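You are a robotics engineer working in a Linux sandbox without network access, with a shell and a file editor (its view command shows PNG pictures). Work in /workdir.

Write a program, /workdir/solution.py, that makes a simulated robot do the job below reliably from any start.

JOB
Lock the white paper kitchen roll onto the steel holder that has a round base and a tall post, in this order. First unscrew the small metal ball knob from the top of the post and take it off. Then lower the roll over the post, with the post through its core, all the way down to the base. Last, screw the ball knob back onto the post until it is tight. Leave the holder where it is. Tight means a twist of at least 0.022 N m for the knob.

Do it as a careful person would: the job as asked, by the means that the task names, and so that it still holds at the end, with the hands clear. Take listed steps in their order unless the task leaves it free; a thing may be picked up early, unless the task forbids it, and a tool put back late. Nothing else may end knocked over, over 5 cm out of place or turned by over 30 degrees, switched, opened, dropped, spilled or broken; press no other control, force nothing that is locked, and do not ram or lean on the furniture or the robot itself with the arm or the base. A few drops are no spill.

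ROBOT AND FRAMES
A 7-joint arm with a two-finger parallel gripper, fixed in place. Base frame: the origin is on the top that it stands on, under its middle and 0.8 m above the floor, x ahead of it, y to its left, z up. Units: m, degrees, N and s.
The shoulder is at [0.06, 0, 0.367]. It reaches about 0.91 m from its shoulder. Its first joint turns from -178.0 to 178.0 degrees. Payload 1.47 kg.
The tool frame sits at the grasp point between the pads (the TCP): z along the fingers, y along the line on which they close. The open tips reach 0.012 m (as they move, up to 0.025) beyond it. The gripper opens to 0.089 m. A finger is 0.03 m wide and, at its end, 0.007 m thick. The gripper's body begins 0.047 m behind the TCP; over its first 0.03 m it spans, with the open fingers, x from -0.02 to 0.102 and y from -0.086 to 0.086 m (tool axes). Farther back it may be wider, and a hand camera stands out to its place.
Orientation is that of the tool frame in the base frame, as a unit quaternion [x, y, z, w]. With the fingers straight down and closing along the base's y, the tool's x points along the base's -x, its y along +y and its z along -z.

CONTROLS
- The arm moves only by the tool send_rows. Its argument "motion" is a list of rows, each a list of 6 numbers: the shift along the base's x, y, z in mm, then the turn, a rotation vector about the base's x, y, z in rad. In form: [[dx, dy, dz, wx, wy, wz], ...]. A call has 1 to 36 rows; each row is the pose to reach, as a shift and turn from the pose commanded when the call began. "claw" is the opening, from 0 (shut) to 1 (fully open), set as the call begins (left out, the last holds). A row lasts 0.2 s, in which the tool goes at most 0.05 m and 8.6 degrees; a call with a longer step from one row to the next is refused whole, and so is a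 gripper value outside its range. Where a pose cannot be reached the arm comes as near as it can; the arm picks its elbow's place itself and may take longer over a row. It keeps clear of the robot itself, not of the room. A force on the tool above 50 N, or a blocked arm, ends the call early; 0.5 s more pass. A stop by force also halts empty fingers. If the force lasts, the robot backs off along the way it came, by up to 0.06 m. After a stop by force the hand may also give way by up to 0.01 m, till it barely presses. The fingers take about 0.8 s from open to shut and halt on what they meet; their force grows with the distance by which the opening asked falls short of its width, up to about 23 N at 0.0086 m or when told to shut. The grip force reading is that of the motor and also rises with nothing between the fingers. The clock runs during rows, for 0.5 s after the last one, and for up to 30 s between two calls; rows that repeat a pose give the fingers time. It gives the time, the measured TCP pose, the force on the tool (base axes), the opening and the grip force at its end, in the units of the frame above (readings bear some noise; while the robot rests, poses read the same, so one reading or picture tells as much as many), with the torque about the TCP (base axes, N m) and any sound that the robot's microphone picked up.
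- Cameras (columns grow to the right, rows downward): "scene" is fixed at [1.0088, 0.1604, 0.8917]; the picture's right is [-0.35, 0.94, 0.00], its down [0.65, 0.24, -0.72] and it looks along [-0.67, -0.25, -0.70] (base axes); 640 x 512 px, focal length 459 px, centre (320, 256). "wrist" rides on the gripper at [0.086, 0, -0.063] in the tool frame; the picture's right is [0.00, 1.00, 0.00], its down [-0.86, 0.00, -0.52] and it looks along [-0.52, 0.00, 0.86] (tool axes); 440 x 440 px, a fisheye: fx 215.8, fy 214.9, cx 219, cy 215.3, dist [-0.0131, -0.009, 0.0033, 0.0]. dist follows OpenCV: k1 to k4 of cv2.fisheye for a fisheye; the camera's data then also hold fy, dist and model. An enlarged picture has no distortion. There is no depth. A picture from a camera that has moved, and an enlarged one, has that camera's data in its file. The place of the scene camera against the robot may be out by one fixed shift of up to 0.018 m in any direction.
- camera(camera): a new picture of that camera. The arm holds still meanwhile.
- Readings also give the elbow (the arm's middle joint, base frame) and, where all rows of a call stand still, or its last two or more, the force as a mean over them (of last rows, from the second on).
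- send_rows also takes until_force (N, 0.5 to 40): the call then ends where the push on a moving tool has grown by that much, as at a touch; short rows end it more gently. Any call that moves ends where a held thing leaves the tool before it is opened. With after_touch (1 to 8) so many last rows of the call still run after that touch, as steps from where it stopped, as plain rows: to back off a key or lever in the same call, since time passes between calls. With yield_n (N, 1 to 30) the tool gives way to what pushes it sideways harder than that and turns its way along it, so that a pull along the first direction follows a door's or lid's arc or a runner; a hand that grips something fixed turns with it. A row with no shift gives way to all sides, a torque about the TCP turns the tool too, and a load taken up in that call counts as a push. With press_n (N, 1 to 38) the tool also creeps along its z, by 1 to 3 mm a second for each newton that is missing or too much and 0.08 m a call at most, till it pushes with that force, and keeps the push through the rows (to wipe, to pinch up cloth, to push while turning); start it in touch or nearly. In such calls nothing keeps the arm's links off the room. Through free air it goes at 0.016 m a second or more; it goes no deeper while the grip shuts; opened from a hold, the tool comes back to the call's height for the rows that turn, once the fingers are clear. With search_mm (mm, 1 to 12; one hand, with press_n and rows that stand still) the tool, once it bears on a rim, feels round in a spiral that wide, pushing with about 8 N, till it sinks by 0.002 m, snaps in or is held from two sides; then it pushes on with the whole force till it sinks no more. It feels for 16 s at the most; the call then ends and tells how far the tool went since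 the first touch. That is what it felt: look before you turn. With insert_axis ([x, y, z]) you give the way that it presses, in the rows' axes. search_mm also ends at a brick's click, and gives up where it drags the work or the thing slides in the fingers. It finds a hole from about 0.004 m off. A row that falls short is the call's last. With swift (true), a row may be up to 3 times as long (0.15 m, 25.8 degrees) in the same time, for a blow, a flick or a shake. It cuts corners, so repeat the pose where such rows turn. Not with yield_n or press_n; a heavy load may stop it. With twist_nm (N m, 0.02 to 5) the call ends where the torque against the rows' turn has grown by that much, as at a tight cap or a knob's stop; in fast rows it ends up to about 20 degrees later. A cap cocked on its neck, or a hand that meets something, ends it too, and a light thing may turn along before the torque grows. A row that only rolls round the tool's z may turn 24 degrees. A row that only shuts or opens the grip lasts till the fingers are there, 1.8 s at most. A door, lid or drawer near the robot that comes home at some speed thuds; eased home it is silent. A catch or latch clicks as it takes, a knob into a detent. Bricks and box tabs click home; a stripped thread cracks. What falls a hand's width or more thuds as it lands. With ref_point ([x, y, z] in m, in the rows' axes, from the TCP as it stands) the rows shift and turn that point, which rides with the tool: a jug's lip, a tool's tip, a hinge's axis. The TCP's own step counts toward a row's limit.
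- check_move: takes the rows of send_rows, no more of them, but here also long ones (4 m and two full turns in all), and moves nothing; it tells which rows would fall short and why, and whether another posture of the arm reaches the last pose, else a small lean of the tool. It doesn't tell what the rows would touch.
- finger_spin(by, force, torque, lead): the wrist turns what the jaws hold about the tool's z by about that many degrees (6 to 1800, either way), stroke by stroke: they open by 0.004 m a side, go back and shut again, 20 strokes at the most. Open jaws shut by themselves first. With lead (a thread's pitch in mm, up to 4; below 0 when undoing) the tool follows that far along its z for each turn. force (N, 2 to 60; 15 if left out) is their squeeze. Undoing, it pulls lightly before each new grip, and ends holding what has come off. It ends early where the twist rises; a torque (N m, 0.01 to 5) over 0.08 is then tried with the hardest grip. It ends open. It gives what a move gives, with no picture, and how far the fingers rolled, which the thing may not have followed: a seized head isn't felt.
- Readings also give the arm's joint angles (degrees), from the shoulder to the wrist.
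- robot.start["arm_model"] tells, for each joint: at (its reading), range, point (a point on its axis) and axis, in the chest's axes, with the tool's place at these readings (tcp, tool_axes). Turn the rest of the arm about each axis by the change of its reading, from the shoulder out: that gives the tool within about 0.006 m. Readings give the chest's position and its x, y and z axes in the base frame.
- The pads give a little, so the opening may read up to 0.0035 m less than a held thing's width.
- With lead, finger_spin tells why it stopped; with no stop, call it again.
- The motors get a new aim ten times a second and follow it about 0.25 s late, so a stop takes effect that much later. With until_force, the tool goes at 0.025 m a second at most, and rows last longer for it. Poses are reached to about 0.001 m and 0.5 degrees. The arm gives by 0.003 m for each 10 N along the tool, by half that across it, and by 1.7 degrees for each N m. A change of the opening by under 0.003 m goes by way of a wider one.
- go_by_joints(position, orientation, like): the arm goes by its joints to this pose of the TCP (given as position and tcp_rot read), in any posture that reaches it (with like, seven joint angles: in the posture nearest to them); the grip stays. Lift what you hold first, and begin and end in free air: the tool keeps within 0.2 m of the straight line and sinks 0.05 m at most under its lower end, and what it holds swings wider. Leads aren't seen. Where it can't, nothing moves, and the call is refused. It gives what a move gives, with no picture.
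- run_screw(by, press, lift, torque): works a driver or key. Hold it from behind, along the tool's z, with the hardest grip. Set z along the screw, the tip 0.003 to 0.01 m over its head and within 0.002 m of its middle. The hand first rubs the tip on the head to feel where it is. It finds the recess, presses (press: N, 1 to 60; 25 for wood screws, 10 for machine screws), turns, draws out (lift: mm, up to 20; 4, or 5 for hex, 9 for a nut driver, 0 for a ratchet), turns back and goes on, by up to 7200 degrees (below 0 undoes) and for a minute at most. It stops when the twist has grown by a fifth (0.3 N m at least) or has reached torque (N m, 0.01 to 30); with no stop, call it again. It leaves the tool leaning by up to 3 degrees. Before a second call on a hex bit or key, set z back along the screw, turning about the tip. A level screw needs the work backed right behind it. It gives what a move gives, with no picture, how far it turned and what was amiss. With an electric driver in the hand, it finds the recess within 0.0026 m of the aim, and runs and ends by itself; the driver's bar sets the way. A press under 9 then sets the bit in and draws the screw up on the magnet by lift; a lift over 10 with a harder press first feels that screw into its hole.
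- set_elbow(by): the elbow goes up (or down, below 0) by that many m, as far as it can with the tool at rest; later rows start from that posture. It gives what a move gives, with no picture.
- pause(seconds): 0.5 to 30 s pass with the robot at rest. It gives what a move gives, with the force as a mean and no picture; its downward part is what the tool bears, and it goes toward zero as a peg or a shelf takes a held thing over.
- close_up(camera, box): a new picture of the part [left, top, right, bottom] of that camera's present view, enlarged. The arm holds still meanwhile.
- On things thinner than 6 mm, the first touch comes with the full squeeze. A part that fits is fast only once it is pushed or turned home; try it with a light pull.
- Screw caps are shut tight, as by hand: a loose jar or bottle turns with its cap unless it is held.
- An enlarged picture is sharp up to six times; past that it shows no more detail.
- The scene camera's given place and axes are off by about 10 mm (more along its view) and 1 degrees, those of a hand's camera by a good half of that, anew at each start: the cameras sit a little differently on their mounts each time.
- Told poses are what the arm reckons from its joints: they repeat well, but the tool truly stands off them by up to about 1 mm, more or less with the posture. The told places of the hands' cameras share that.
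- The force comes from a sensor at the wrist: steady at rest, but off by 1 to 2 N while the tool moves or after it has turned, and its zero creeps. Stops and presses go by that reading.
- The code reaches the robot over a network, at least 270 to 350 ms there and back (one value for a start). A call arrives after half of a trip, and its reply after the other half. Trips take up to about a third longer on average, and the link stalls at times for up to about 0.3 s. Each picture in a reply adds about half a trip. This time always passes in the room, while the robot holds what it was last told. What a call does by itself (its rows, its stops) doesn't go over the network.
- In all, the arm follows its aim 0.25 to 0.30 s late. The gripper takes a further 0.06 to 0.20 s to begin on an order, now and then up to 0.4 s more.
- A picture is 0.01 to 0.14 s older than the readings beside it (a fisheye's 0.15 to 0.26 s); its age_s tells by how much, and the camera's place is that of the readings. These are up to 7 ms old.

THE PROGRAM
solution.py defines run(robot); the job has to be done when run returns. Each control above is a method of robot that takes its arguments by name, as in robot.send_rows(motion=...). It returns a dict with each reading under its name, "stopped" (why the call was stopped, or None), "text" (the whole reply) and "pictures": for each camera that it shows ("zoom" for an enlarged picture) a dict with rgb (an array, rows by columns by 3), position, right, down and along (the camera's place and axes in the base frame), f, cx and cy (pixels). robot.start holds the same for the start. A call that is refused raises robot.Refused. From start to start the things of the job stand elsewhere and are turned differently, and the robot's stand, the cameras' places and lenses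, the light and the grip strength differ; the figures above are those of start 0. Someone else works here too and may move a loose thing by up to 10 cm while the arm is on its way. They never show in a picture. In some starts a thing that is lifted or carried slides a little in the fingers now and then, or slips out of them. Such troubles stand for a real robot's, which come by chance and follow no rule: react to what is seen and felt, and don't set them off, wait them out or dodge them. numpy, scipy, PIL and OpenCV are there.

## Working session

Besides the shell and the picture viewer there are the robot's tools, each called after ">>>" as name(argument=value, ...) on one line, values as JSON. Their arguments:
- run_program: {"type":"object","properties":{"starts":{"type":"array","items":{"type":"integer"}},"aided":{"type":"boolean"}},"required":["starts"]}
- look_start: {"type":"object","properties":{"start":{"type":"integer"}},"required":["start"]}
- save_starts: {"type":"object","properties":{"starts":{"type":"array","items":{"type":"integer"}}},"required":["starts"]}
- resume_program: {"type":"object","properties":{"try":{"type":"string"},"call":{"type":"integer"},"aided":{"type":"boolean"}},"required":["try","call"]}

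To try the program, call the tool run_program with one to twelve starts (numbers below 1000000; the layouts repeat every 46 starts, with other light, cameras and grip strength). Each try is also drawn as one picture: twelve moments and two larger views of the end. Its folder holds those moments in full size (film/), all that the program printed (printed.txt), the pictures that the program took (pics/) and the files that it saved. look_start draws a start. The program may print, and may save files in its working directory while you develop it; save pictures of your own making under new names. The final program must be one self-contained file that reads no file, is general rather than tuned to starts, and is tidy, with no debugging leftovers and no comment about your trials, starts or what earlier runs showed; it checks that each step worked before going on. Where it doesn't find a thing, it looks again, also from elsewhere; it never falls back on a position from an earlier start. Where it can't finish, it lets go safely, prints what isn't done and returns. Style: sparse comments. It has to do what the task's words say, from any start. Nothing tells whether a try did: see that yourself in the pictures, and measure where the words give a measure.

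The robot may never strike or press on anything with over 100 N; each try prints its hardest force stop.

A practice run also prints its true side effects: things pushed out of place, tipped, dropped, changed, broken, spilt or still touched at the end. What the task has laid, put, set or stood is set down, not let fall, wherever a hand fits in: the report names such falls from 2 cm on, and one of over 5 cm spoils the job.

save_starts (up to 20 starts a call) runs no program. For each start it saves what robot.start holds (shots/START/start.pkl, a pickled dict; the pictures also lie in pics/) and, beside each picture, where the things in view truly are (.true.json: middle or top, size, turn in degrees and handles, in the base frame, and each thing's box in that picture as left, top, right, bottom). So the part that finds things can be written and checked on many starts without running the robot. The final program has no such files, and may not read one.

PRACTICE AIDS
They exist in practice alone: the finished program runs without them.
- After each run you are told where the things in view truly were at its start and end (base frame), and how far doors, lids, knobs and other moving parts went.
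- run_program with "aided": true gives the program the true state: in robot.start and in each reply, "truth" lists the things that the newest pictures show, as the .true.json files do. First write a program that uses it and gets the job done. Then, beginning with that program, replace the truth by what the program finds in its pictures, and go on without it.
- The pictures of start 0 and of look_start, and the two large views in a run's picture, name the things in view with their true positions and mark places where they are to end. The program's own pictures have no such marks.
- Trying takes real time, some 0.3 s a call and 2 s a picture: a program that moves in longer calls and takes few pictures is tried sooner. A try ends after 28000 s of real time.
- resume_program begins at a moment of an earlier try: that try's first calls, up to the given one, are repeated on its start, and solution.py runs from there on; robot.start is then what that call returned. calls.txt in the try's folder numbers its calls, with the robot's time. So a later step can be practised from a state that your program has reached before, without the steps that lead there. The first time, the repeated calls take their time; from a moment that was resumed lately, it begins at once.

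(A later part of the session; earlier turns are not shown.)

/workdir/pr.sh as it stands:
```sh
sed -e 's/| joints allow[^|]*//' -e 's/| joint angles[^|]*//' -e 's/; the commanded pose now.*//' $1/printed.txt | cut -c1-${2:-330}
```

>>> resume_program(try="009_start8", call=76, aided=true)

```text
start 8: the program ran to its end; ended at 456 s after 51 calls; force stops 0; side effects: roll stand/cap is still touched; picture: runs/010_start8/film.png
truly, at the start (base frame, m): kitchen roll stand middle [0.445, 0.049, 0.138], turned 171.0 degrees; kitchen roll middle [0.661, -0.024, 0.113], turned 60.0 degrees; knob middle [0.445, 0.049, 0.275], turned 171.0 degrees
truly, at the end (base frame, m): kitchen roll stand middle [0.444, 0.05, 0.138], turned 113.0 degrees; kitchen roll middle [0.441, 0.057, 0.125], turned 1.0 degrees; knob middle [0.444, 0.05, 0.275], turned 28.0 degrees; tomato slice middle [0.394, 0.26, 0.022]; lettuce leaf middle [0.5, 0.288, 0.025], its own corners [[0.467, 0.245, 0.024], [0.52, 0.24, 0.022], [0.546, 0.325, 0.037], [0.461, 0.318, 0.03]], 100% lying open; lettuce leaf middle [0.496, 0.287, 0.021], its own corners [[0.445, 0.262, 0.019], [0.529, 0.236, 0.021], [0.524, 0.328, 0.027], [0.449, 0.326, 0.023]], 100% lying open; bun bottom middle [0.268, 0.268, 0.028]; bun top middle [0.613, 0.291, 0.031]; bamboo board middle [0.43, 0.326, 0.01], turned 5.0 degrees; tomato slice middle [0.38, 0.395, 0.022]; bun bottom middle [0.267, 0.371, 0.028]
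, 0.03, 0.03] [0.3, -0.4, -0.6] 33.0 146.0 None None
-3 yaw -168.2 [-0.03, -0.04, 0.02] [-0.3, 0.2, -0.3] 30.0 146.0 None None
-3 yaw -170.9 [0.03, -0.05, 0.03] [-0.3, -0.1, -0.2] 27.0 146.0 None None
-3 yaw -173.9 [0.01, -0.05, 0.03] [-0.3, 0.1, -0.3] 24.0 146.0 None None
-3 yaw -177.1 [-0.01, -0.03, 0.03] [-0.2, 0.0, -0.3] 21.0 146.0 None None
-3 yaw -179.5 [-0.01, -0.09, 0.3] [-1.2, -0.2, 0.1] 19.0 145.0 None None
-3 yaw 177.3 [-0.03, -0.05, 0.27] [0.0, 0.4, -0.4] 16.0 142.0 None None
-3 yaw 174.3 [0.05, 0.0, 0.21] [-0.5, -0.7, -0.3] 13.0 139.0 None None
-3 yaw 170.9 [0.06, -0.01, 0.2] [-0.4, 0.3, -0.3] 10.0 136.0 None None
-3 yaw 168.3 [-0.01, -0.04, 0.15] [0.0, -0.2, -0.3] 7.0 133.0 None None
-3 yaw 165.3 [0.04, -0.01, 0.25] [-0.2, -0.5, -0.3] 5.0 131.0 None None
-3 yaw 162.4 [0.01, -0.07, 0.26] [-0.5, -0.1, -0.4] 2.0 128.0 None None
-3 yaw 159.7 [0.04, 0.02, 0.26] [0.3, -0.5, -0.5] -1.0 125.0 None None
-3 yaw 156.5 [0.02, -0.04, 0.27] [-0.5, -0.5, -0.3] -4.0 122.0 None None
-3 yaw 153.5 [0.02, 0.01, 0.31] [-0.1, -0.1, -0.2] -7.0 119.0 None None
-3 yaw 150.1 [0.03, -0.07, 0.23] [0.1, 0.0, -0.4] -10.0 116.0 None None
-3 yaw 147.4 [0.02, -0.04, 0.21] [0.0, -0.3, -0.2] -13.0 113.0 None None
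t: 438.3 | position: [0.4452, 0.0498, 0.2817] | tcp_rot: [0.96, -0.282, -0.005, -0.001] | contact_force: [-0.4, -0.3, -0.2] | mean force: [-0.13, -0.3, -0.3] | ft_torque: [0.03, -0.06, 0.2] | opening: 0.0312 | gripper_force: 26.4 | joint angles: [1.1, -12.1, 5.8, 137.4, 2.0, 55.0, 38.4] | STOP None
3 yaw 150.0 [-0.01, -0.09, -0.02] [-0.6, 0.2, -0.4] -10.0 113.0 None None
3 yaw 152.7 [0.04, -0.08, -0.02] [-0.5, -0.1, -0.3] -7.0 113.0 None None
3 yaw 155.8 [0.0, 0.0, -0.01] [0.0, 0.1, -0.3] -4.0 113.0 None None
3 yaw 158.7 [0.04, -0.02, -0.02] [-0.1, 0.0, -0.3] -2.0 113.0 None None
3 yaw 161.7 [-0.01, -0.01, 0.0] [-0.1, 0.3, -0.3] 1.0 113.0 None None
3 yaw 164.7 [0.01, -0.02, 0.01] [-0.2, 0.2, -0.2] 4.0 113.0 None None
3 yaw 167.7 [-0.03, 0.0, 0.0] [0.0, 0.3, -0.4] 7.0 113.0 None None
3 yaw 170.6 [0.0, 0.01, 0.02] [0.1, 0.0, -0.2] 10.0 113.0 None None
3 yaw 173.8 [0.01, -0.02, 0.01] [-0.1, -0.2, -0.3] 13.0 113.0 None None
3 yaw 176.9 [0.03, -0.04, 0.01] [-0.1, -0.3, -0.4] 16.0 113.0 None None
3 yaw 179.7 [0.0, 0.0, 0.01] [1.7, 1.9, -0.5] 19.0 113.0 None None
3 yaw -176.9 [-0.02, -0.02, 0.0] [1.5, 2.5, -0.6] 22.0 113.0 None None
3 yaw -174.0 [-0.01, -0.06, 0.01] [-0.1, 1.1, -0.2] 25.0 113.0 None None
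3 yaw -171.2 [0.02, -0.01, 0.01] [1.6, 2.1, -0.5] 28.0 113.0 None None
```

```bash
cd /workdir; R=$(ls -d runs/* | tail -1); echo $R; sh pr.sh $R 260 | head -40
```

```text
runs/010_start8
t: 387.8 | position: [0.4449, 0.0495, 0.2815] | tcp_rot: [1.0, 0.025, -0.005, -0.001] | contact_force: [0.1, 0.1, -0.5] | mean force: [0.04, 0.24, -0.42] | ft_torque: [0.01, 0.01, 0.01] | opening: 0.0468 | gripper_force: 0.2 | STOP None
t: 390.5 | position: [0.4449, 0.0495, 0.2816] | tcp_rot: [1.0, 0.025, -0.005, -0.001] | contact_force: [-0.1, 0.3, -0.1] | mean force: [-0.01, 0.23, -0.33] | ft_torque: [-0.02, -0.01, 0.01] | opening: 0.0308 | gripper_force: 27.2 | STOP None
3 yaw -174.2 [0.08, -0.01, -0.04] [-0.1, -0.3, -0.3] 24.0 146.0 None None
3 yaw -171.3 [0.0, 0.0, -0.02] [0.0, 0.0, -0.2] 27.0 146.0 None None
3 yaw -168.3 [-0.01, 0.01, -0.02] [0.1, 0.0, -0.4] 30.0 146.0 None None
3 yaw -165.3 [0.01, 0.02, 0.0] [0.1, 0.0, -0.1] 33.0 146.0 None None
3 yaw -162.1 [0.03, -0.01, -0.01] [-0.1, 0.1, -0.1] 36.0 146.0 None None
3 yaw -159.2 [0.08, -0.04, -0.02] [-0.3, -0.1, -0.3] 39.0 146.0 None None
3 yaw -156.1 [0.02, -0.03, 0.0] [-0.2, 0.2, -0.1] 42.0 146.0 None None
3 yaw -153.1 [-0.01, 0.02, 0.0] [0.1, 0.1, -0.2] 45.0 146.0 None None
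12 yaw -141.0 [0.02, -0.03, 0.01] [-2.5, 1.2, 0.6] 57.0 146.0 None None
12 yaw -128.9 [0.03, -0.03, 0.01] [-0.6, -0.1, 0.0] 69.0 146.0 None None
12 yaw -117.1 [0.0, -0.05, 0.0] [-1.2, 0.9, -0.5] 81.0 146.0 None None
-12 yaw -129.2 [0.01, -0.01, 0.0] [-2.7, 1.0, 0.3] 69.0 146.0 None None
-12 yaw -141.2 [-0.02, -0.04, 0.0] [-0.7, 0.3, -0.4] 57.0 146.0 None None
-12 yaw -153.0 [0.03, 0.02, -0.01] [0.0, 0.1, -0.6] 45.0 146.0 None None
-3 yaw -156.0 [0.04, -0.02, 0.01] [-0.2, -0.1, -0.7] 42.0 146.0 None None
-3 yaw -159.0 [-0.03, -0.02, 0.01] [-0.1, 0.2, -0.4] 39.0 146.0 None None
-3 yaw -162.2 [0.0, -0.03, 0.01] [-0.1, -0.3, -0.4] 36.0 146.0 None None
-3 yaw -164.9 [0.02, 0.03, 0.03] [0.3, -0.4, -0.6] 33.0 146.0 None None
-3 yaw -168.2 [-0.03, -0.04, 0.02] [-0.3, 0.2, -0.3] 30.0 146.0 None None
-3 yaw -170.9 [0.03, -0.05, 0.03] [-0.3, -0.1, -0.2] 27.0 146.0 None None
-3 yaw -173.9 [0.01, -0.05, 0.03] [-0.3, 0.1, -0.3] 24.0 146.0 None None
-3 yaw -177.1 [-0.01, -0.03, 0.03] [-0.2, 0.0, -0.3] 21.0 146.0 None None
-3 yaw -179.5 [-0.01, -0.09, 0.3] [-1.2, -0.2, 0.1] 19.0 145.0 None None
-3 yaw 177.3 [-0.03, -0.05, 0.27] [0.0, 0.4, -0.4] 16.0 142.0 None None
-3 yaw 174.3 [0.05, 0.0, 0.21] [-0.5, -0.7, -0.3] 13.0 139.0 None None
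-3 yaw 170.9 [0.06, -0.01, 0.2] [-0.4, 0.3, -0.3] 10.0 136.0 None None
-3 yaw 168.3 [-0.01, -0.04, 0.15] [0.0, -0.2, -0.3] 7.0 133.0 None None
-3 yaw 165.3 [0.04, -0.01, 0.25] [-0.2, -0.5, -0.3] 5.0 131.0 None None
-3 yaw 162.4 [0.01, -0.07, 0.26] [-0.5, -0.1, -0.4] 2.0 128.0 None None
-3 yaw 159.7 [0.04, 0.02, 0.26] [0.3, -0.5, -0.5] -1.0 125.0 None None
-3 yaw 156.5 [0.02, -0.04, 0.27] [-0.5, -0.5, -0.3] -4.0 122.0 None None
-3 yaw 153.5 [0.02, 0.01, 0.31] [-0.1, -0.1, -0.2] -7.0 119.0 None None
-3 yaw 150.1 [0.03, -0.07, 0.23] [0.1, 0.0, -0.4] -10.0 116.0 None None
-3 yaw 147.4 [0.02, -0.04, 0.21] [0.0, -0.3, -0.2] -13.0 113.0 None None
t: 438.3 | position: [0.4452, 0.0498, 0.2817] | tcp_rot: [0.96, -0.282, -0.005, -0.001] | contact_force: [-0.4, -0.3, -0.2] | mean force: [-0.13, -0.3, -0.3] | ft_torque: [0.03, -0.06, 0.2] | opening: 0.0312 | gripper_force: 26.4 | STOP None
3 yaw 150.0 [-0.01, -0.09, -0.02] [-0.6, 0.2, -0.4] -10.0 113.0 None None
3 yaw 152.7 [0.04, -0.08, -0.02] [-0.5, -0.1, -0.3] -7.0 113.0 None None
3 yaw 155.8 [0.0, 0.0, -0.01] [0.0, 0.1, -0.3] -4.0 113.0 None None
```

```bash
cd /workdir; mkdir -p parts; cat > parts/vision.py <<'E'
import cv2
import numpy as np
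from scipy.optimize import least_squares
from scipy.spatial.transform import Rotation as Rot

UP = np.array([0.0, 0.0, 1.0])


def unit(v):
    return v / (np.linalg.norm(v, axis=-1, keepdims=True) + 1e-12)


def at(p, z):
    return np.array([p[0], p[1], z])


def apart(a, b):
    return float(np.hypot(a[0] - b[0], a[1] - b[1]))


def wrap(angle):
    return (angle + 180.0) % 360.0 - 180.0


class Shape:
    """A round body: rows of (radius, height, part) from its foot up; part 0 is not looked for."""

    def __init__(self, profile, marks=(), grain=48):
        rows = np.array(profile, float)
        self.r, self.z, self.part = rows[:, 0], rows[:, 1], rows[:, 2].astype(int)
        self.marks, self.grain = marks, grain
        faces = unit(np.c_[np.diff(self.z), -np.diff(self.r)])
        self.faces = np.vstack([[0, -1], faces, [0, 1]])

    def outline(self, foot, axis, eye, fine=1):
        """Points, tangents and parts of the outline that an eye sees."""
        sight = eye - foot
        high = sight @ axis
        e1 = unit(sight - high * axis + 1e-9 * np.cross(axis, [1.0, 0.3, 0.0]))
        frame = np.array([e1, np.cross(axis, e1), axis])
        far = sight @ e1
        a = (np.arange(self.grain * fine) + 0.5) * 2 * np.pi / (self.grain * fine)
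        c, s = np.cos(a), np.sin(a)
        out = []

        def ring(r, z, part, keep):
            out.append(np.c_[r * c, r * s, z + 0 * c, -s, c, 0 * c, part + 0 * c][keep])

        for i, (r, z, part) in enumerate(zip(self.r, self.z, self.part)):
            lo, hi = self.faces[i], self.faces[i + 1]
            if part and lo[0] * hi[1] - lo[1] * hi[0] > 0:
                front = [n[0] * (far * c - r) + n[1] * (high - z) > 0 for n in (lo, hi)]
                ring(r, z, part, front[0] != front[1])
            if part and i + 1 < len(self.r) and hi[0] > 0.1:
                cos = (r - hi[1] / hi[0] * (high - z)) / max(far, 1e-6)
                dr, dz = self.r[i + 1] - r, self.z[i + 1] - z
                n = int(np.clip(np.hypot(dr, dz) / r * self.grain / 8, 1, 14) * fine)
                t = (np.arange(n) + 0.5) / n
                for sin in (np.sqrt(1 - cos ** 2) * np.array([1, -1]) if abs(cos) < 1 else ()):
                    along = np.tile([dr * cos, dr * sin, dz, part], (n, 1))
                    out.append(np.c_[(r + t * dr) * cos, (r + t * dr) * sin, z + t * dz, along])
        for r, z, part in self.marks:
            ring(r, z, part, slice(None))
        out = np.vstack(out)
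        out = out[~self.hides(out[:, :3], np.array([far, 0, high]))]
        return foot + out[:, :3] @ frame, unit(out[:, 3:6]) @ frame, out[:, 6].astype(int)

    def hides(self, points, eye):
        ray = eye - points
        rise = np.where(np.abs(ray[:, 2:]) < 1e-6, 1e-6, ray[:, 2:])
        ends = (self.z - points[:, 2:]) / rise
        lo, hi = np.minimum(ends[:, :-1], ends[:, 1:]), np.maximum(ends[:, :-1], ends[:, 1:])
        near = -np.sum(points[:, :2] * ray[:, :2], 1) / (np.sum(ray[:, :2] ** 2, 1) + 1e-12)
        t = np.hstack([ends, np.clip(near[:, None], lo, hi)])
        q = points[:, None] + t[..., None] * ray[:, None]
        solid = np.hstack([self.r + 0 * ends, np.interp(q[:, len(self.r):, 2], self.z, self.r)])
        return np.any((t > 1e-3) & (t < 1) & (np.hypot(q[..., 0], q[..., 1]) < solid - 2e-4), 1)


class View:
    """A picture with its camera; mount is the camera's shift and turn against what it tells."""

    def __init__(self, picture, mount):
        self.pic, self.mount = picture, mount
        self.rgb = np.asarray(picture["rgb"])
        self.told_eye = np.array(picture["position"], float)
        self.told_axes = np.array([picture[k] for k in ("right", "down", "along")], float)
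        self.fisheye = picture.get("model") == "fisheye"
        h, w = self.rgb.shape[:2]
        self.valid = np.zeros((h, w), np.float32)
        self.valid[3:-3, 3:-3] = 1
        if self.fisheye:
            v, u = np.mgrid[:h, :w]
            self.valid *= (np.hypot(u - w / 2, v - h / 2) < 0.505 * w) & (v < 0.86 * h)
        tone = np.sqrt(self.rgb.astype(np.float32) + 10)
        tone = cv2.GaussianBlur(tone, (0, 0), 0.7 if self.fisheye else 0.9)
        self.gx = cv2.Sobel(tone, cv2.CV_32F, 1, 0, scale=1 / 8)
        self.gy = cv2.Sobel(tone, cv2.CV_32F, 0, 1, scale=1 / 8)
        slope = np.sqrt((self.gx ** 2 + self.gy ** 2).mean(2))
        self.faint = float(np.clip(4 * np.percentile(slope[self.valid > 0], 25), 0.05, 0.16))

    @property
    def eye(self):
        return self.told_eye + self.mount[:3] @ self.told_axes

    @property
    def axes(self):
        return Rot.from_rotvec(self.mount[3:]).as_matrix() @ self.told_axes

    def project(self, points):
        q = (points - self.eye) @ self.axes.T
        p = self.pic
        if self.fisheye:
            r = np.hypot(q[..., 0], q[..., 1]) + 1e-9
            t = np.minimum(np.arctan2(r, q[..., 2]), 1.5)
            k, t2 = p["dist"], t * t
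            scale = t * (1 + t2 * (k[0] + t2 * (k[1] + t2 * (k[2] + t2 * k[3])))) / r
        else:
            scale = 1 / np.maximum(q[..., 2], 1e-3)
        return np.stack([p["cx"] - 0.5 + p["f"] * q[..., 0] * scale,
                         p["cy"] - 0.5 + p.get("fy", p["f"]) * q[..., 1] * scale], -1)

    @staticmethod
    def sample(image, uv):
        return cv2.remap(image, np.atleast_2d(uv[..., 0]).astype(np.float32),
                         np.atleast_2d(uv[..., 1]).astype(np.float32), cv2.INTER_LINEAR)

    def sees(self, points):
        return self.sample(self.valid, self.project(np.atleast_2d(points)))[0] > 0.5

    def normals(self, points, tangents):
        d = unit(self.project(points + 1e-4 * tangents) - self.project(points))
        return np.c_[d[:, 1], -d[:, 0]]

    def grain(self, blur):
        """The edges' direction as a doubled angle, of length 1 where it is clear."""
        xx, yy, xy = [cv2.GaussianBlur(m.mean(2), (0, 0), blur)
                      for m in (self.gx ** 2, self.gy ** 2, self.gx * self.gy)]
        weight = self.valid / (xx + yy + self.faint ** 2)
        return np.dstack([(xx - yy) * weight, 2 * xy * weight, self.valid])

    def edges(self, uv, normals, reach):
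        """Distance along each normal to the likeliest edge, and that edge's strength (0 to 1)."""
        steps = np.arange(-int(reach) - 2, int(reach) + 3)
        line = uv[:, None] + steps[:, None] * normals[:, None]
        gx, gy = self.sample(self.gx, line), self.sample(self.gy, line)
        nx, ny = normals[:, :1, None], normals[:, 1:, None]
        across = np.sqrt(((gx * nx + gy * ny) ** 2).mean(2))
        along = np.sqrt(((gx * ny - gy * nx) ** 2).mean(2))
        left, mid, right = across[:, :-2], across[:, 1:-1], across[:, 2:]
        clean = np.maximum(mid - 2 * along[:, 1:-1], 0)
        strength = clean / (clean + self.faint) * (mid >= left) * (mid > right)
        strength = strength * self.sample(self.valid, line)[:, 1:-1]
        k = np.argmax(strength * np.exp(-0.5 * (steps[1:-1] / reach) ** 2), 1)
        i = np.arange(len(k))
        bend = np.minimum(left[i, k] - 2 * mid[i, k] + right[i, k], -1e-6)
        return steps[1:-1][k] + np.clip(0.5 * (left - right)[i, k] / bend, -0.5, 0.5), strength[i, k]


def search(view, shape, centre, span, step, axis=UP, blur=1.0, keep=4, gap=0.04, where=None):
    """The places around centre, at its height, whose outline fits best: (score, foot), best first."""
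    field = view.grain(blur)
    cells = int(np.ceil(span / (10 * step) - 0.5))
    within = np.mgrid[-4.5:5, -4.5:5, 0:1].reshape(3, -1).T * step
    scores, feet = [], []
    for cell in np.mgrid[-cells:cells + 1, -cells:cells + 1, 0:1].reshape(3, -1).T * 10 * step:
        foot = centre + cell
        if np.linalg.norm(cell) > span + 7 * step or (where and not where(foot)):
            continue
        if not view.sees(foot + np.outer([shape.z[0], shape.z[-1]], axis)).any():
            continue
        points, tangents, part = shape.outline(foot, axis, view.eye)
        n = view.normals(points, tangents)
        got = view.sample(field, view.project(points + within[:, None]))
        agree = got[..., 0] * (n[:, 0] ** 2 - n[:, 1] ** 2) + got[..., 1] * 2 * n[:, 0] * n[:, 1]
        parts = [agree[:, part == k].sum(1) / (0.5 * got[:, part == k, 2].sum(1) + 0.5 * np.sum(part == k) + 2)
                 for k in np.unique(part)]
        scores.append(0.6 * np.mean(parts, 0) + 0.4 * np.min(parts, 0))
        feet.append(foot + within)
    found = []
    if scores:
        scores, feet = np.concatenate(scores), np.vstack(feet)
        while len(found) < keep and scores.max() > 0:
            best = int(np.argmax(scores))
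            found.append((float(scores[best]), feet[best]))
            scores[np.linalg.norm(feet - feet[best], axis=1) < gap] = -1
    return found


def fit(views, shape, foot, axis=UP, shift=(0.01, 0.01, 0.01), tilt=0.0, reach=4.0, use=None):
    """Pull a shape's outline onto the edges nearby. Gives its foot, its axis and the share matched."""
    middle = 0.5 * (shape.z[0] + shape.z[-1])
    pivot = foot + middle * axis
    across = unit(np.cross(axis, np.eye(3)[np.argmin(np.abs(axis))]))
    hinges = np.array([across, np.cross(axis, across)])
    spread = np.r_[shift, np.radians([tilt, tilt])]
    x = np.zeros(5)
    for width in list(np.geomspace(reach, 1.6, 6)) + [1.6]:
        centre = pivot + x[:3] * spread[:3]
        now = Rot.from_rotvec(x[3:] * spread[3:] @ hinges).apply(axis)
        rows, gaps, weights, hits = [], [], [], []
        for view in views:
            points, tangents, _ = shape.outline(centre - middle * now, now, view.eye, fine=3)
            keep = view.sees(points) & (use(view, points) if use else True)
            if keep.sum() < 8:
                continue
            points, n = points[keep], view.normals(points[keep], tangents[keep])
            uv = view.project(points)
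            gap, strength = view.edges(uv, n, width)
            moves = list(np.eye(3)) + [np.cross(h, points - centre) for h in hinges]
            slopes = [np.sum((view.project(points + 1e-5 * m) - uv) * n, 1) / 1e-5 for m in moves]
            rows.append(np.array(slopes).T * spread)
            gaps.append(gap)
            weights.append(strength)
            hits.append((np.abs(gap) < 1.3) & (strength > 0.3))
        if not rows:
            return foot, axis, 0.0
        rows, gaps, weights = np.vstack(rows), np.concatenate(gaps), np.concatenate(weights)
        dx = np.zeros(5)
        for soft in (0.6 * width, 0.4 * width, 0.3 * width, 0.3 * width):
            w = weights / (1 + ((gaps - rows @ dx) / soft) ** 2) ** 2 * 0.3
            dx = np.linalg.solve(rows.T @ (w[:, None] * rows) + np.eye(5), rows.T @ (w * gaps) - x)
        x += dx
    now = Rot.from_rotvec(x[3:] * spread[3:] @ hinges).apply(axis)
    return pivot + x[:3] * spread[:3] - middle * now, now, float(np.concatenate(hits).mean())
E
cat > off.py <<'E'
import json,sys,numpy as np,cv2,pickle
from PIL import Image
def load(path):
    d=json.load(open(path.replace('.png','.json'))); d['rgb']=np.array(Image.open(path).convert('RGB')); return d
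def draw(view,items,scale=1):
    im=cv2.resize(view.rgb,None,fx=scale,fy=scale,interpolation=cv2.INTER_CUBIC).copy()
    for k,(shape,foot,axis) in enumerate(items):
        p,t,_=shape.outline(foot,axis,view.eye,fine=2)
        for u in (view.project(p)+0.5)*scale-0.5:
            if np.abs(u).max()<5000: cv2.circle(im,(int(round(u[0])),int(round(u[1]))),1,[(255,0,0),(0,255,0),(0,200,255),(255,0,255)][k%4],-1)
    return im
def sheet(ims,out,cols=3):
    h=max(i.shape[0] for i in ims); w=max(i.shape[1] for i in ims)
    M=np.zeros((h*((len(ims)+cols-1)//cols),w*min(cols,len(ims)),3),np.uint8)
    for k,i in enumerate(ims): M[h*(k//cols):h*(k//cols)+i.shape[0],w*(k%cols):w*(k%cols)+i.shape[1]]=i
    Image.fromarray(M).save(out)
E
cat > t1.py <<'E'
import sys; sys.path.insert(0,'parts')
from vision import *
from off import *
from scipy.optimize import minimize
def knob(p): return Shape([(p[0],0,1),(p[0],p[1],1),(p[2],p[3],1),(p[2],p[4],1),(p[5],p[6],1)])
files=[('runs/003_start8/pics/001_zoom.png',[0.445,0.049,0.263]),('runs/003_start8/pics/007_zoom.png',[0.445,0.049,0.263]),('runs/003_start8/pics/010_zoom.png',[0.445,0.049,0.263]),('runs/005_start8/pics/038_zoom.png',[0.533,-0.062,0]),('runs/003_start8/pics/015_zoom.png',[0.445,0.049,0.266]),('runs/004_start8/pics/024_zoom.png',[0.445,0.049,0.306])]
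p=np.array([0.0113,0.004,0.0157,0.010,0.018,0.0098,0.025])
V=[View(load(f),np.zeros(6)) for f,_ in files]
S=knob(p); F=[]
for v,(f,g) in zip(V,files):
    c=search(v,S,np.array(g),0.03,0.0006,blur=4,gap=0.004)
    r=fit([v],S,c[0][1],reach=12); F.append(r[0]); print(f,c[0][0],r[0],r[2],v.faint)
for it in range(6):
    obs=[]
    for v,f in zip(V,F):
        P,T,_=knob(p).outline(f,UP,v.eye,fine=4); k=v.sees(P); P,T=P[k],T[k]; n=v.normals(P,T); uv=v.project(P)
        g,s=v.edges(uv,n,[8,6,4,3,3,2][it]); obs.append((uv+g[:,None]*n)[s>0.3])
    from scipy.spatial import cKDTree
    def res(x):
        out=[]
        for i,v in enumerate(V):
            P,T,_=knob(x[:7]/1000).outline(x[7+3*i:10+3*i]/1000,UP,v.eye,fine=30); uv=v.project(P); n=v.normals(P,T)
            _,j=cKDTree(uv).query(obs[i]); out.append(np.abs(np.sum((obs[i]-uv[j])*n[j],1)))
        return np.r_[np.concatenate(out),(x[2]-15.6)*30]
    x=least_squares(res,np.r_[p,np.ravel(F)]*1000,loss='cauchy',f_scale=0.7,diff_step=1e-4,max_nfev=15).x/1000
    p=x[:7]; F=list(x[7:].reshape(-1,3)); print(np.round(p*1000,2))
for v,f in zip(V,F): print(fit([v],knob(p),f))
sheet([draw(v,[(knob(p),f,UP)]) for v,f in zip(V,F)],'pics/a.png')
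E
python3 t1.py
```

```text
Traceback (most recent call last):
  File "/workdir/t1.py", line 8, in <module>
    V=[View(load(f),np.zeros(6)) for f,_ in files]
            ~~~~^^^
  File "/workdir/off.py", line 4, in load
    d=json.load(open(path.replace('.png','.json'))); d['rgb']=np.array(Image.open(path).convert('RGB')); return d
                ~~~~^^^^^^^^^^^^^^^^^^^^^^^^^^^^^^
FileNotFoundError: [Errno 2] No such file or directory: 'runs/005_start8/pics/038_zoom.json'
```

View /workdir/pics/a.png

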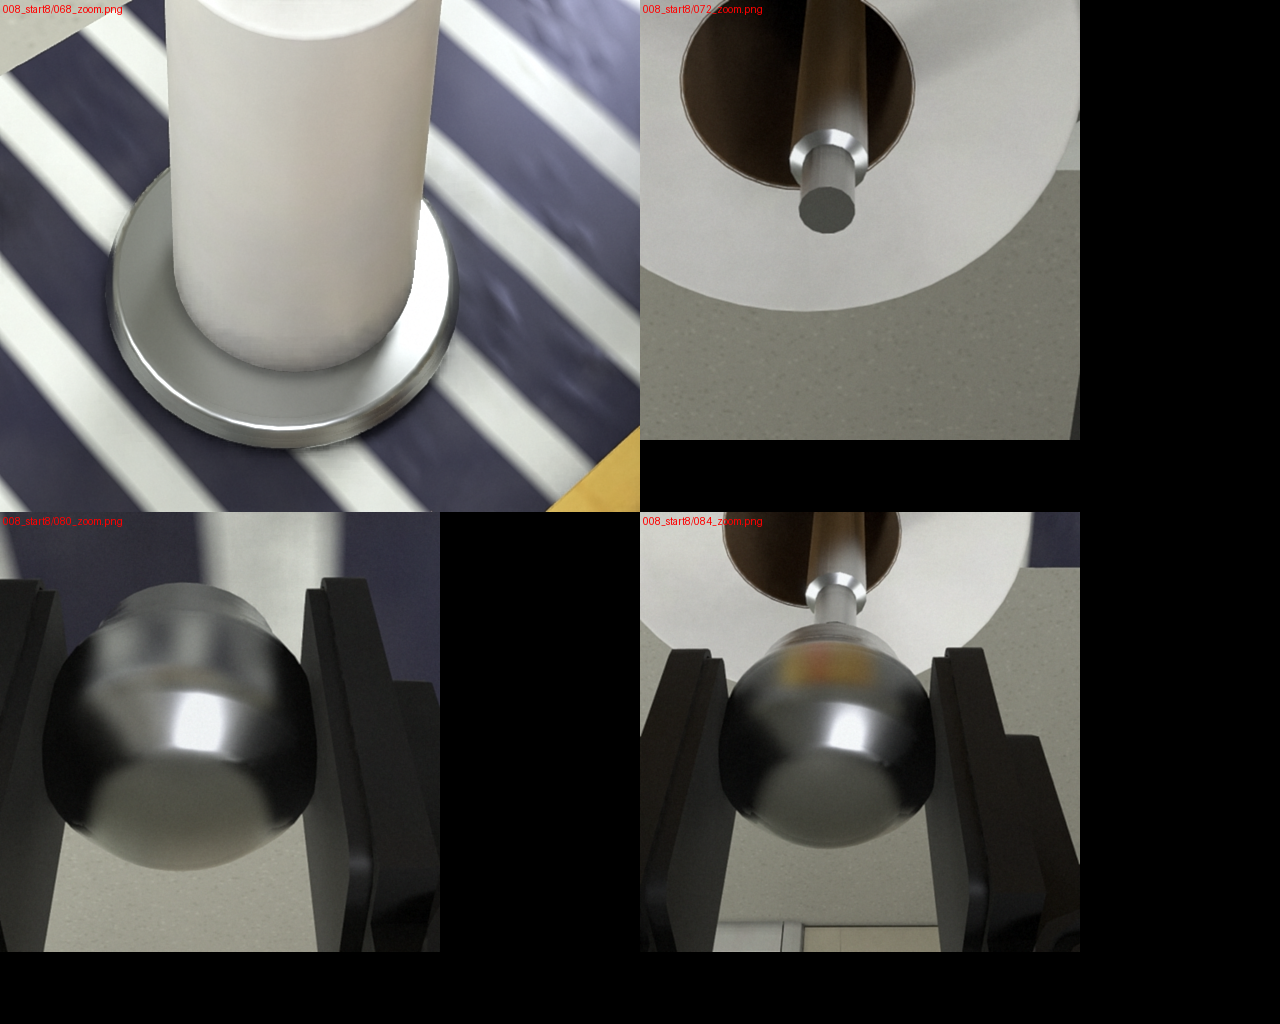

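```bash
cd /workdir; F=$(ls runs/005_start8/pics/*zoom.png | tail -5 | head -1); echo $F; sed -i "s#runs/005_start8/pics/038_zoom.png#$F#" t1.py; time python3 t1.py
```

```text
runs/005_start8/pics/036_zoom.png
runs/003_start8/pics/001_zoom.png 0.831308646795498 [0.46001046 0.04729389 0.27752335] 0.6991869918699187 0.05000000074505806
runs/003_start8/pics/007_zoom.png 0.3902600656602853 [0.44547991 0.04197406 0.26285701] 0.1956521739130435 0.0877477154135704
runs/003_start8/pics/010_zoom.png 0.27114184948279846 [0.44367594 0.04389318 0.26478367] 0.1630901287553648 0.09999161958694458
runs/005_start8/pics/036_zoom.png 0.6370582710467789 [ 0.52831754 -0.06411229 -0.00104864] 0.35714285714285715 0.09081438183784485
runs/003_start8/pics/015_zoom.png 0.3671564378304844 [0.44397757 0.04553871 0.26635125] 0.19915254237288135 0.10630138218402863
runs/004_start8/pics/024_zoom.png 0.37833726680355934 [0.44183385 0.04387961 0.30945045] 0.24789915966386555 0.12576274573802948
[11.58 21.5  15.57  9.6  17.76 10.16 24.53]
[11.59 22.47 15.42  9.48 18.02 10.79 23.79]
[11.54 20.67 15.38  9.56 18.16 10.98 23.65]
[11.51 21.9  15.38  9.63 18.23 11.17 23.48]
[11.44 22.85 15.37  9.67 18.36 11.09 23.72]
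[11.4  22.33 15.36  9.71 18.4  11.01 23.85]
(array([0.4596789 , 0.04735733, 0.27722586]), array([0., 0., 1.]), 0.87890625)
(array([0.44393737, 0.04206144, 0.26478021]), array([0., 0., 1.]), 0.24793388429752067)
(array([0.44270258, 0.04442634, 0.26604487]), array([0., 0., 1.]), 0.17028985507246377)
(array([ 5.28324422e-01, -6.35660881e-02, -3.77103245e-04]), array([0., 0., 1.]), 0.41739130434782606)
(array([0.44376234, 0.04539385, 0.26620655]), array([0., 0., 1.]), 0.26811594202898553)
(array([0.43819375, 0.04484648, 0.31331172]), array([0., 0., 1.]), 0.34057971014492755)
real	0m26.857s
user	0m30.983s
sys	0m0.142s
```

View /workdir/pics/a.png

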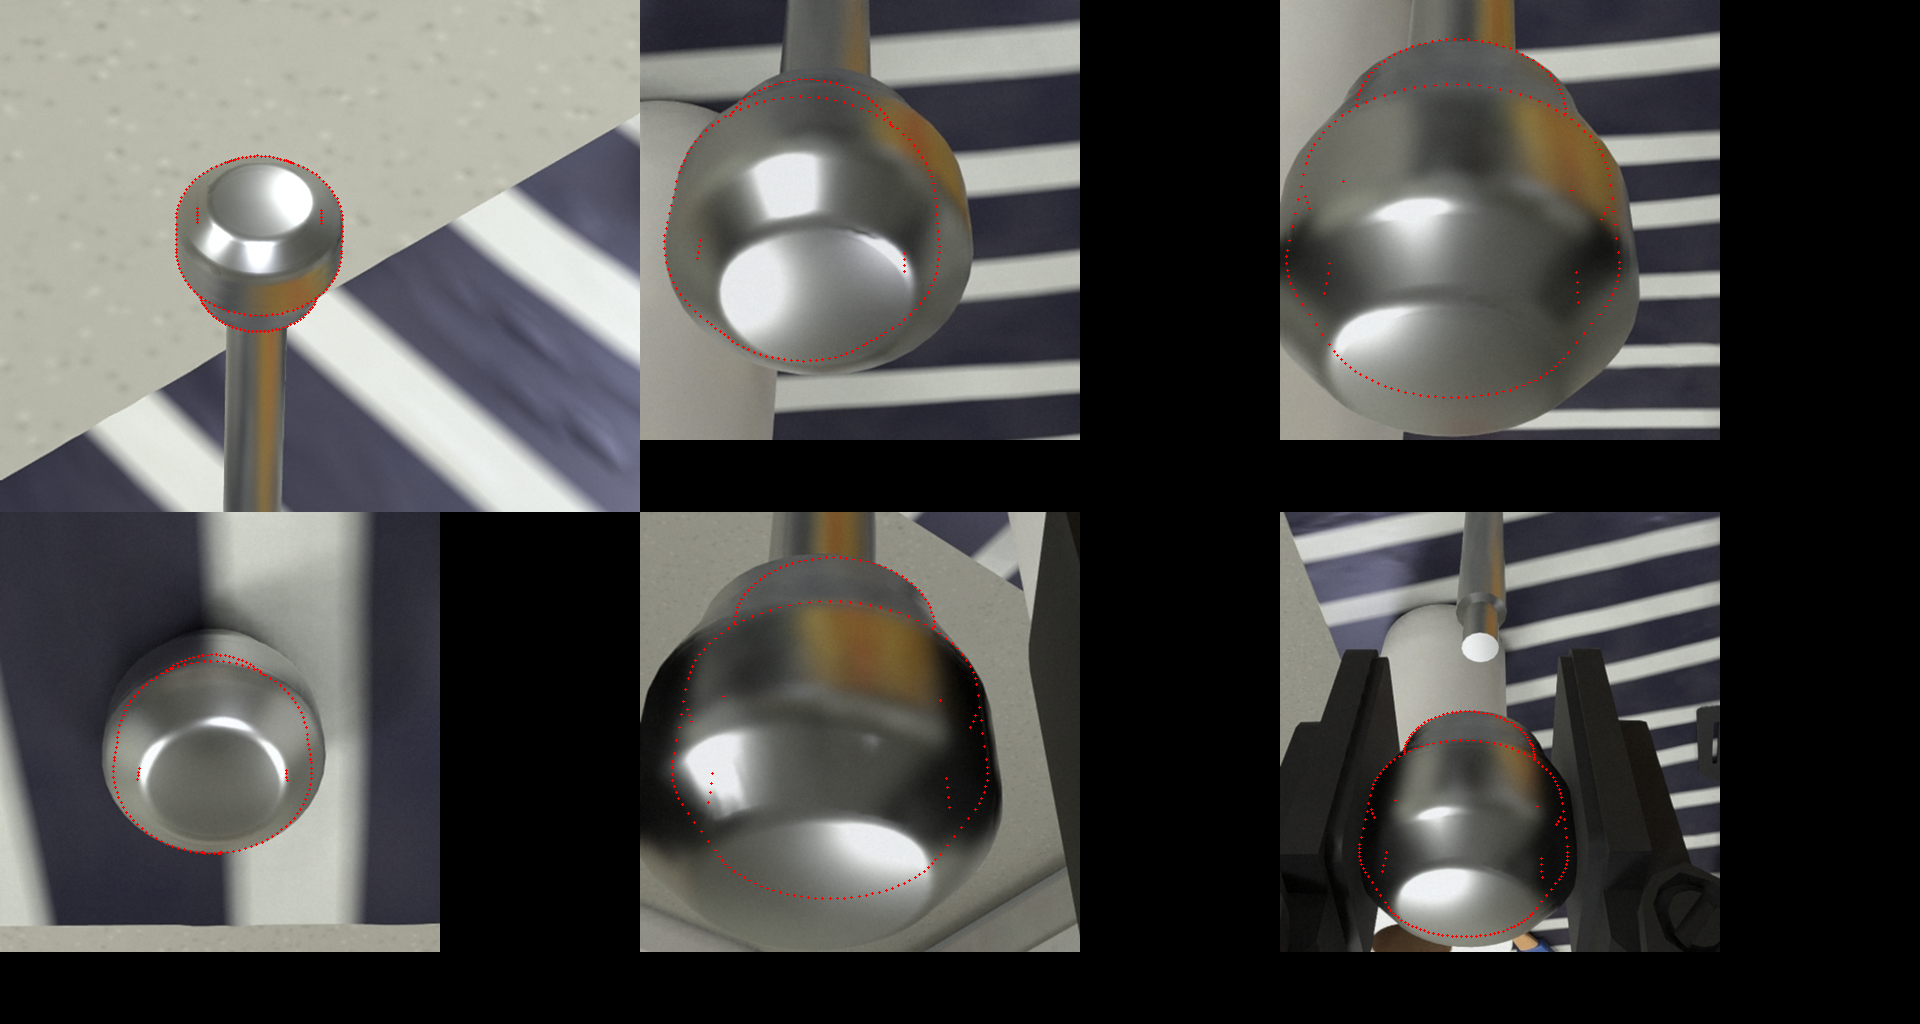

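```bash
cd /workdir; cat > parts/motion.py <<'E'


class Trouble(Exception):
    pass


def lean_to(direction, start=-UP):
    """The smallest turn that takes start to direction."""
    hinge = np.cross(start, direction)
    return Rot.from_rotvec(unit(hinge) * np.arctan2(np.linalg.norm(hinge), start @ direction))


class Arm:
    """Moves in absolute poses. A twist of 0 has the hand's camera on the side away from the robot."""

    def __init__(self, robot):
        self.robot = robot
        self.hub = np.array(robot.start["chest position"]) + robot.start["arm_model"]["point"][1]
        self.read(robot.start)

    def read(self, reply):
        self.reply = reply
        self.p = np.array(reply["position"], float)
        self.R = Rot.from_quat(reply["tcp_rot"])
        self.opening = reply["opening"]
        self.force = np.array(reply.get("mean force", reply["contact_force"]), float)
        self.torque = np.array(reply["ft_torque"], float)
        return reply

    def polar(self, p):
        return np.degrees(np.arctan2(p[1] - self.hub[1], p[0] - self.hub[0])), apart(p, self.hub)

    def place(self, bearing, radius, z):
        a = np.radians(bearing)
        return at(self.hub + radius * np.array([np.cos(a), np.sin(a), 0]), z)

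    def outward(self, p):
        return unit(at(p - self.hub, 0))

    def hand(self, p, twist, lean=0.0):
        """The orientation with the fingers down, or leaning outward by lean degrees."""
        yaw = Rot.from_euler("z", self.polar(p)[0] + 180 - twist, degrees=True)
        return Rot.from_rotvec(np.cross(self.outward(p), UP) * np.radians(lean)) * yaw * Rot.from_quat([0, 1, 0, 0])

    def split(self, p, R):
        lean = lean_to(R.apply(UP))
        x = (lean.inv() * R).apply([1, 0, 0])
        return wrap(self.polar(p)[0] - np.degrees(np.arctan2(x[1], x[0]))), lean.as_rotvec()

    @property
    def twist(self):
        joint = self.reply["joint angles"][6]
        return joint + wrap(self.split(self.p, self.R)[0] - joint)

    def rows(self, poses):
        return [[float(v) for v in np.r_[(p - self.p) * 1000, (R * self.R.inv()).as_rotvec()]] for p, R in poses]

    def send(self, poses, jaws=None, **options):
        if jaws is not None:
            options["claw"] = float(np.clip(jaws / JAWS, 0, 1))
        while poses:
            n = 1
            while n < min(36, len(poses)) and (poses[n][1] * self.R.inv()).magnitude() < 2.9:
                n += 1
            stopped = self.read(self.robot.send_rows(motion=self.rows(poses[:n]), **options))["stopped"]
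            if stopped:
                return stopped
            poses = poses[n:]
        return None

    def line(self, p, R=None, step=0.02, spin=6.0, hold=1, **options):
        """Straight to a pose; gives the reason if the move was stopped."""
        turn = np.zeros(3) if R is None else (R * self.R.inv()).as_rotvec()
        n = int(np.ceil(max(np.linalg.norm(p - self.p) / step, np.degrees(np.linalg.norm(turn)) / spin, 1)))
        parts = [(i + 1) / n for i in range(n)] + [1.0] * hold
        return self.send([(self.p + t * (p - self.p), Rot.from_rotvec(t * turn) * self.R) for t in parts], **options)

    def arc(self, p, R, step=0.035, spin=7.0, **options):
        """Round the robot's front to a pose, easing in and out and never winding the wrist up."""
        a = np.r_[self.polar(self.p), self.p[2], self.twist, self.split(self.p, self.R)[1]]
        twist, lean = self.split(p, R)
        b = np.r_[self.polar(p), p[2], twist, lean]
        d = b - a
        length = np.hypot(np.radians(d[0]) * max(a[1], b[1]), np.hypot(d[1], d[2]))
        angle = abs(d[0] - d[3]) + np.degrees(np.linalg.norm(d[4:]))
        n = int(np.ceil(max(length / step, angle / spin, abs(d[0]) / spin, 1)))
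        pace = np.minimum(np.minimum(np.arange(1, n + 3), np.arange(n + 2, 0, -1)), 3)
        poses = []
        for t in list(np.cumsum(pace) / pace.sum()) + [1.0]:
            c = a + t * d
            q = self.place(*c[:3])
            poses.append((q, Rot.from_rotvec(c[4:]) * self.hand(q, c[3])))
        return self.send(poses, **options)

    def settle(self, p, R):
        for _ in range(3):
            if np.linalg.norm(p - self.p) < 0.0004 and (R * self.R.inv()).magnitude() < 0.005:
                break
            self.line(p, R, step=0.005, spin=2.0)

    def jaws(self, width):
        self.send([(self.p, self.R)] * 6, jaws=width)

    def rest(self):
        self.read(self.robot.pause(seconds=0.5))
E
cat > solution.py <<'E'
import sys; sys.path.insert(0,'/workdir')
JAWS=0.089
exec(open('/workdir/parts/vision.py').read()+open('/workdir/parts/motion.py').read())
import json
def run(robot):
    arm=Arm(robot); log=[]
    T={}
    def upd(o,tag):
        for t in o.get('truth',[]): T[t['name']]=t
        seen={t['name']:t for t in o.get('truth',[])}
        print(tag,'t',o.get('t'),np.round(arm.p,4),'J',arm.reply['joint angles'],'F',arm.force,'op',arm.opening,arm.reply['stopped'],arm.reply.get('sound'),[(n[-5:],seen[n]['centre'],seen[n].get('tilt')) for n in ('kitchen roll','kitchen roll stand') if n in seen])
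    upd(robot.start,'start')
    def look(tag,*targets):
        o=robot.camera(camera='wrist'); upd(o,tag); v=View(o['pictures']['wrist'],np.zeros(6))
        for P,h in targets:
            u=np.clip(v.project(np.array(P)),h,440-h)
            robot.close_up(camera='wrist',box=[int(u[0]-h),int(u[1]-h),int(u[0]+h),int(u[1]+h)])
    H=np.array(T['kitchen roll stand']['centre'])
    p=at(H,0.42); arm.arc(p,arm.hand(p,0)); look('high')
    H=np.array(T['kitchen roll stand']['centre'])
    p=at(H,0.33)
    for tw in (90,0,-90):
        arm.arc(p,arm.hand(p,tw)); look('cal',(at(H,0.275),50),(at(H,0.0),52))
    C=np.array(T['kitchen roll']['centre'])
    p=at(H,0.38); arm.line(p)
    b,r=arm.polar(C)
    lean=float(np.clip((r-0.715)*215,0,40))
    g=arm.place(b,r-0.032,0.229); R=arm.hand(g,-90,lean); z=R.apply(UP)
    g=arm.place(b,r-0.040-0.02*np.sin(np.radians(lean)),0.229-0.01*np.sin(np.radians(lean)))
    arm.arc(g-0.12*z,R,jaws=0.066); look('roll high')
    C=np.array(T['kitchen roll']['centre']); b,r=arm.polar(C)
    lean=float(np.clip((r-0.715)*215,0,40))
    g=arm.place(b,r-0.034-0.01*np.sin(np.radians(lean)),0.229-0.02*np.sin(np.radians(lean))); R=arm.hand(g,-90,lean); z=R.apply(UP)
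    print('lean',lean,'g',g)
    arm.line(g-0.05*z,R); look('roll hover',(at(C,0.225),100))
    if apart(T['kitchen roll']['centre'],C)>0.003: print('MOVED'); return
    arm.line(g,R,step=0.005,until_force=4); upd(arm.reply,'down')
    arm.jaws(0); upd(arm.reply,'shut')
    q=arm.place(b,min(r-0.034,0.64),0.26)
    arm.line(arm.p-0.02*z,step=0.005); upd(arm.reply,'lift')
    arm.arc(q,arm.hand(q,-90),step=0.015,spin=3); look('lifted',(arm.p+R.apply([0,0,0]),110))
    q=arm.place(b,min(r-0.034,0.58),0.53); arm.arc(q,arm.hand(q,-90)); look('up')
    q=arm.place(arm.polar(H)[0],arm.polar(H)[1]+0.03,0.53); arm.arc(q,arm.hand(q,90)); look('over',(arm.p+[0,0,-0.2],60))
    o=robot.camera(camera='scene'); upd(o,'scene')
E
```

```text
(no output)
```

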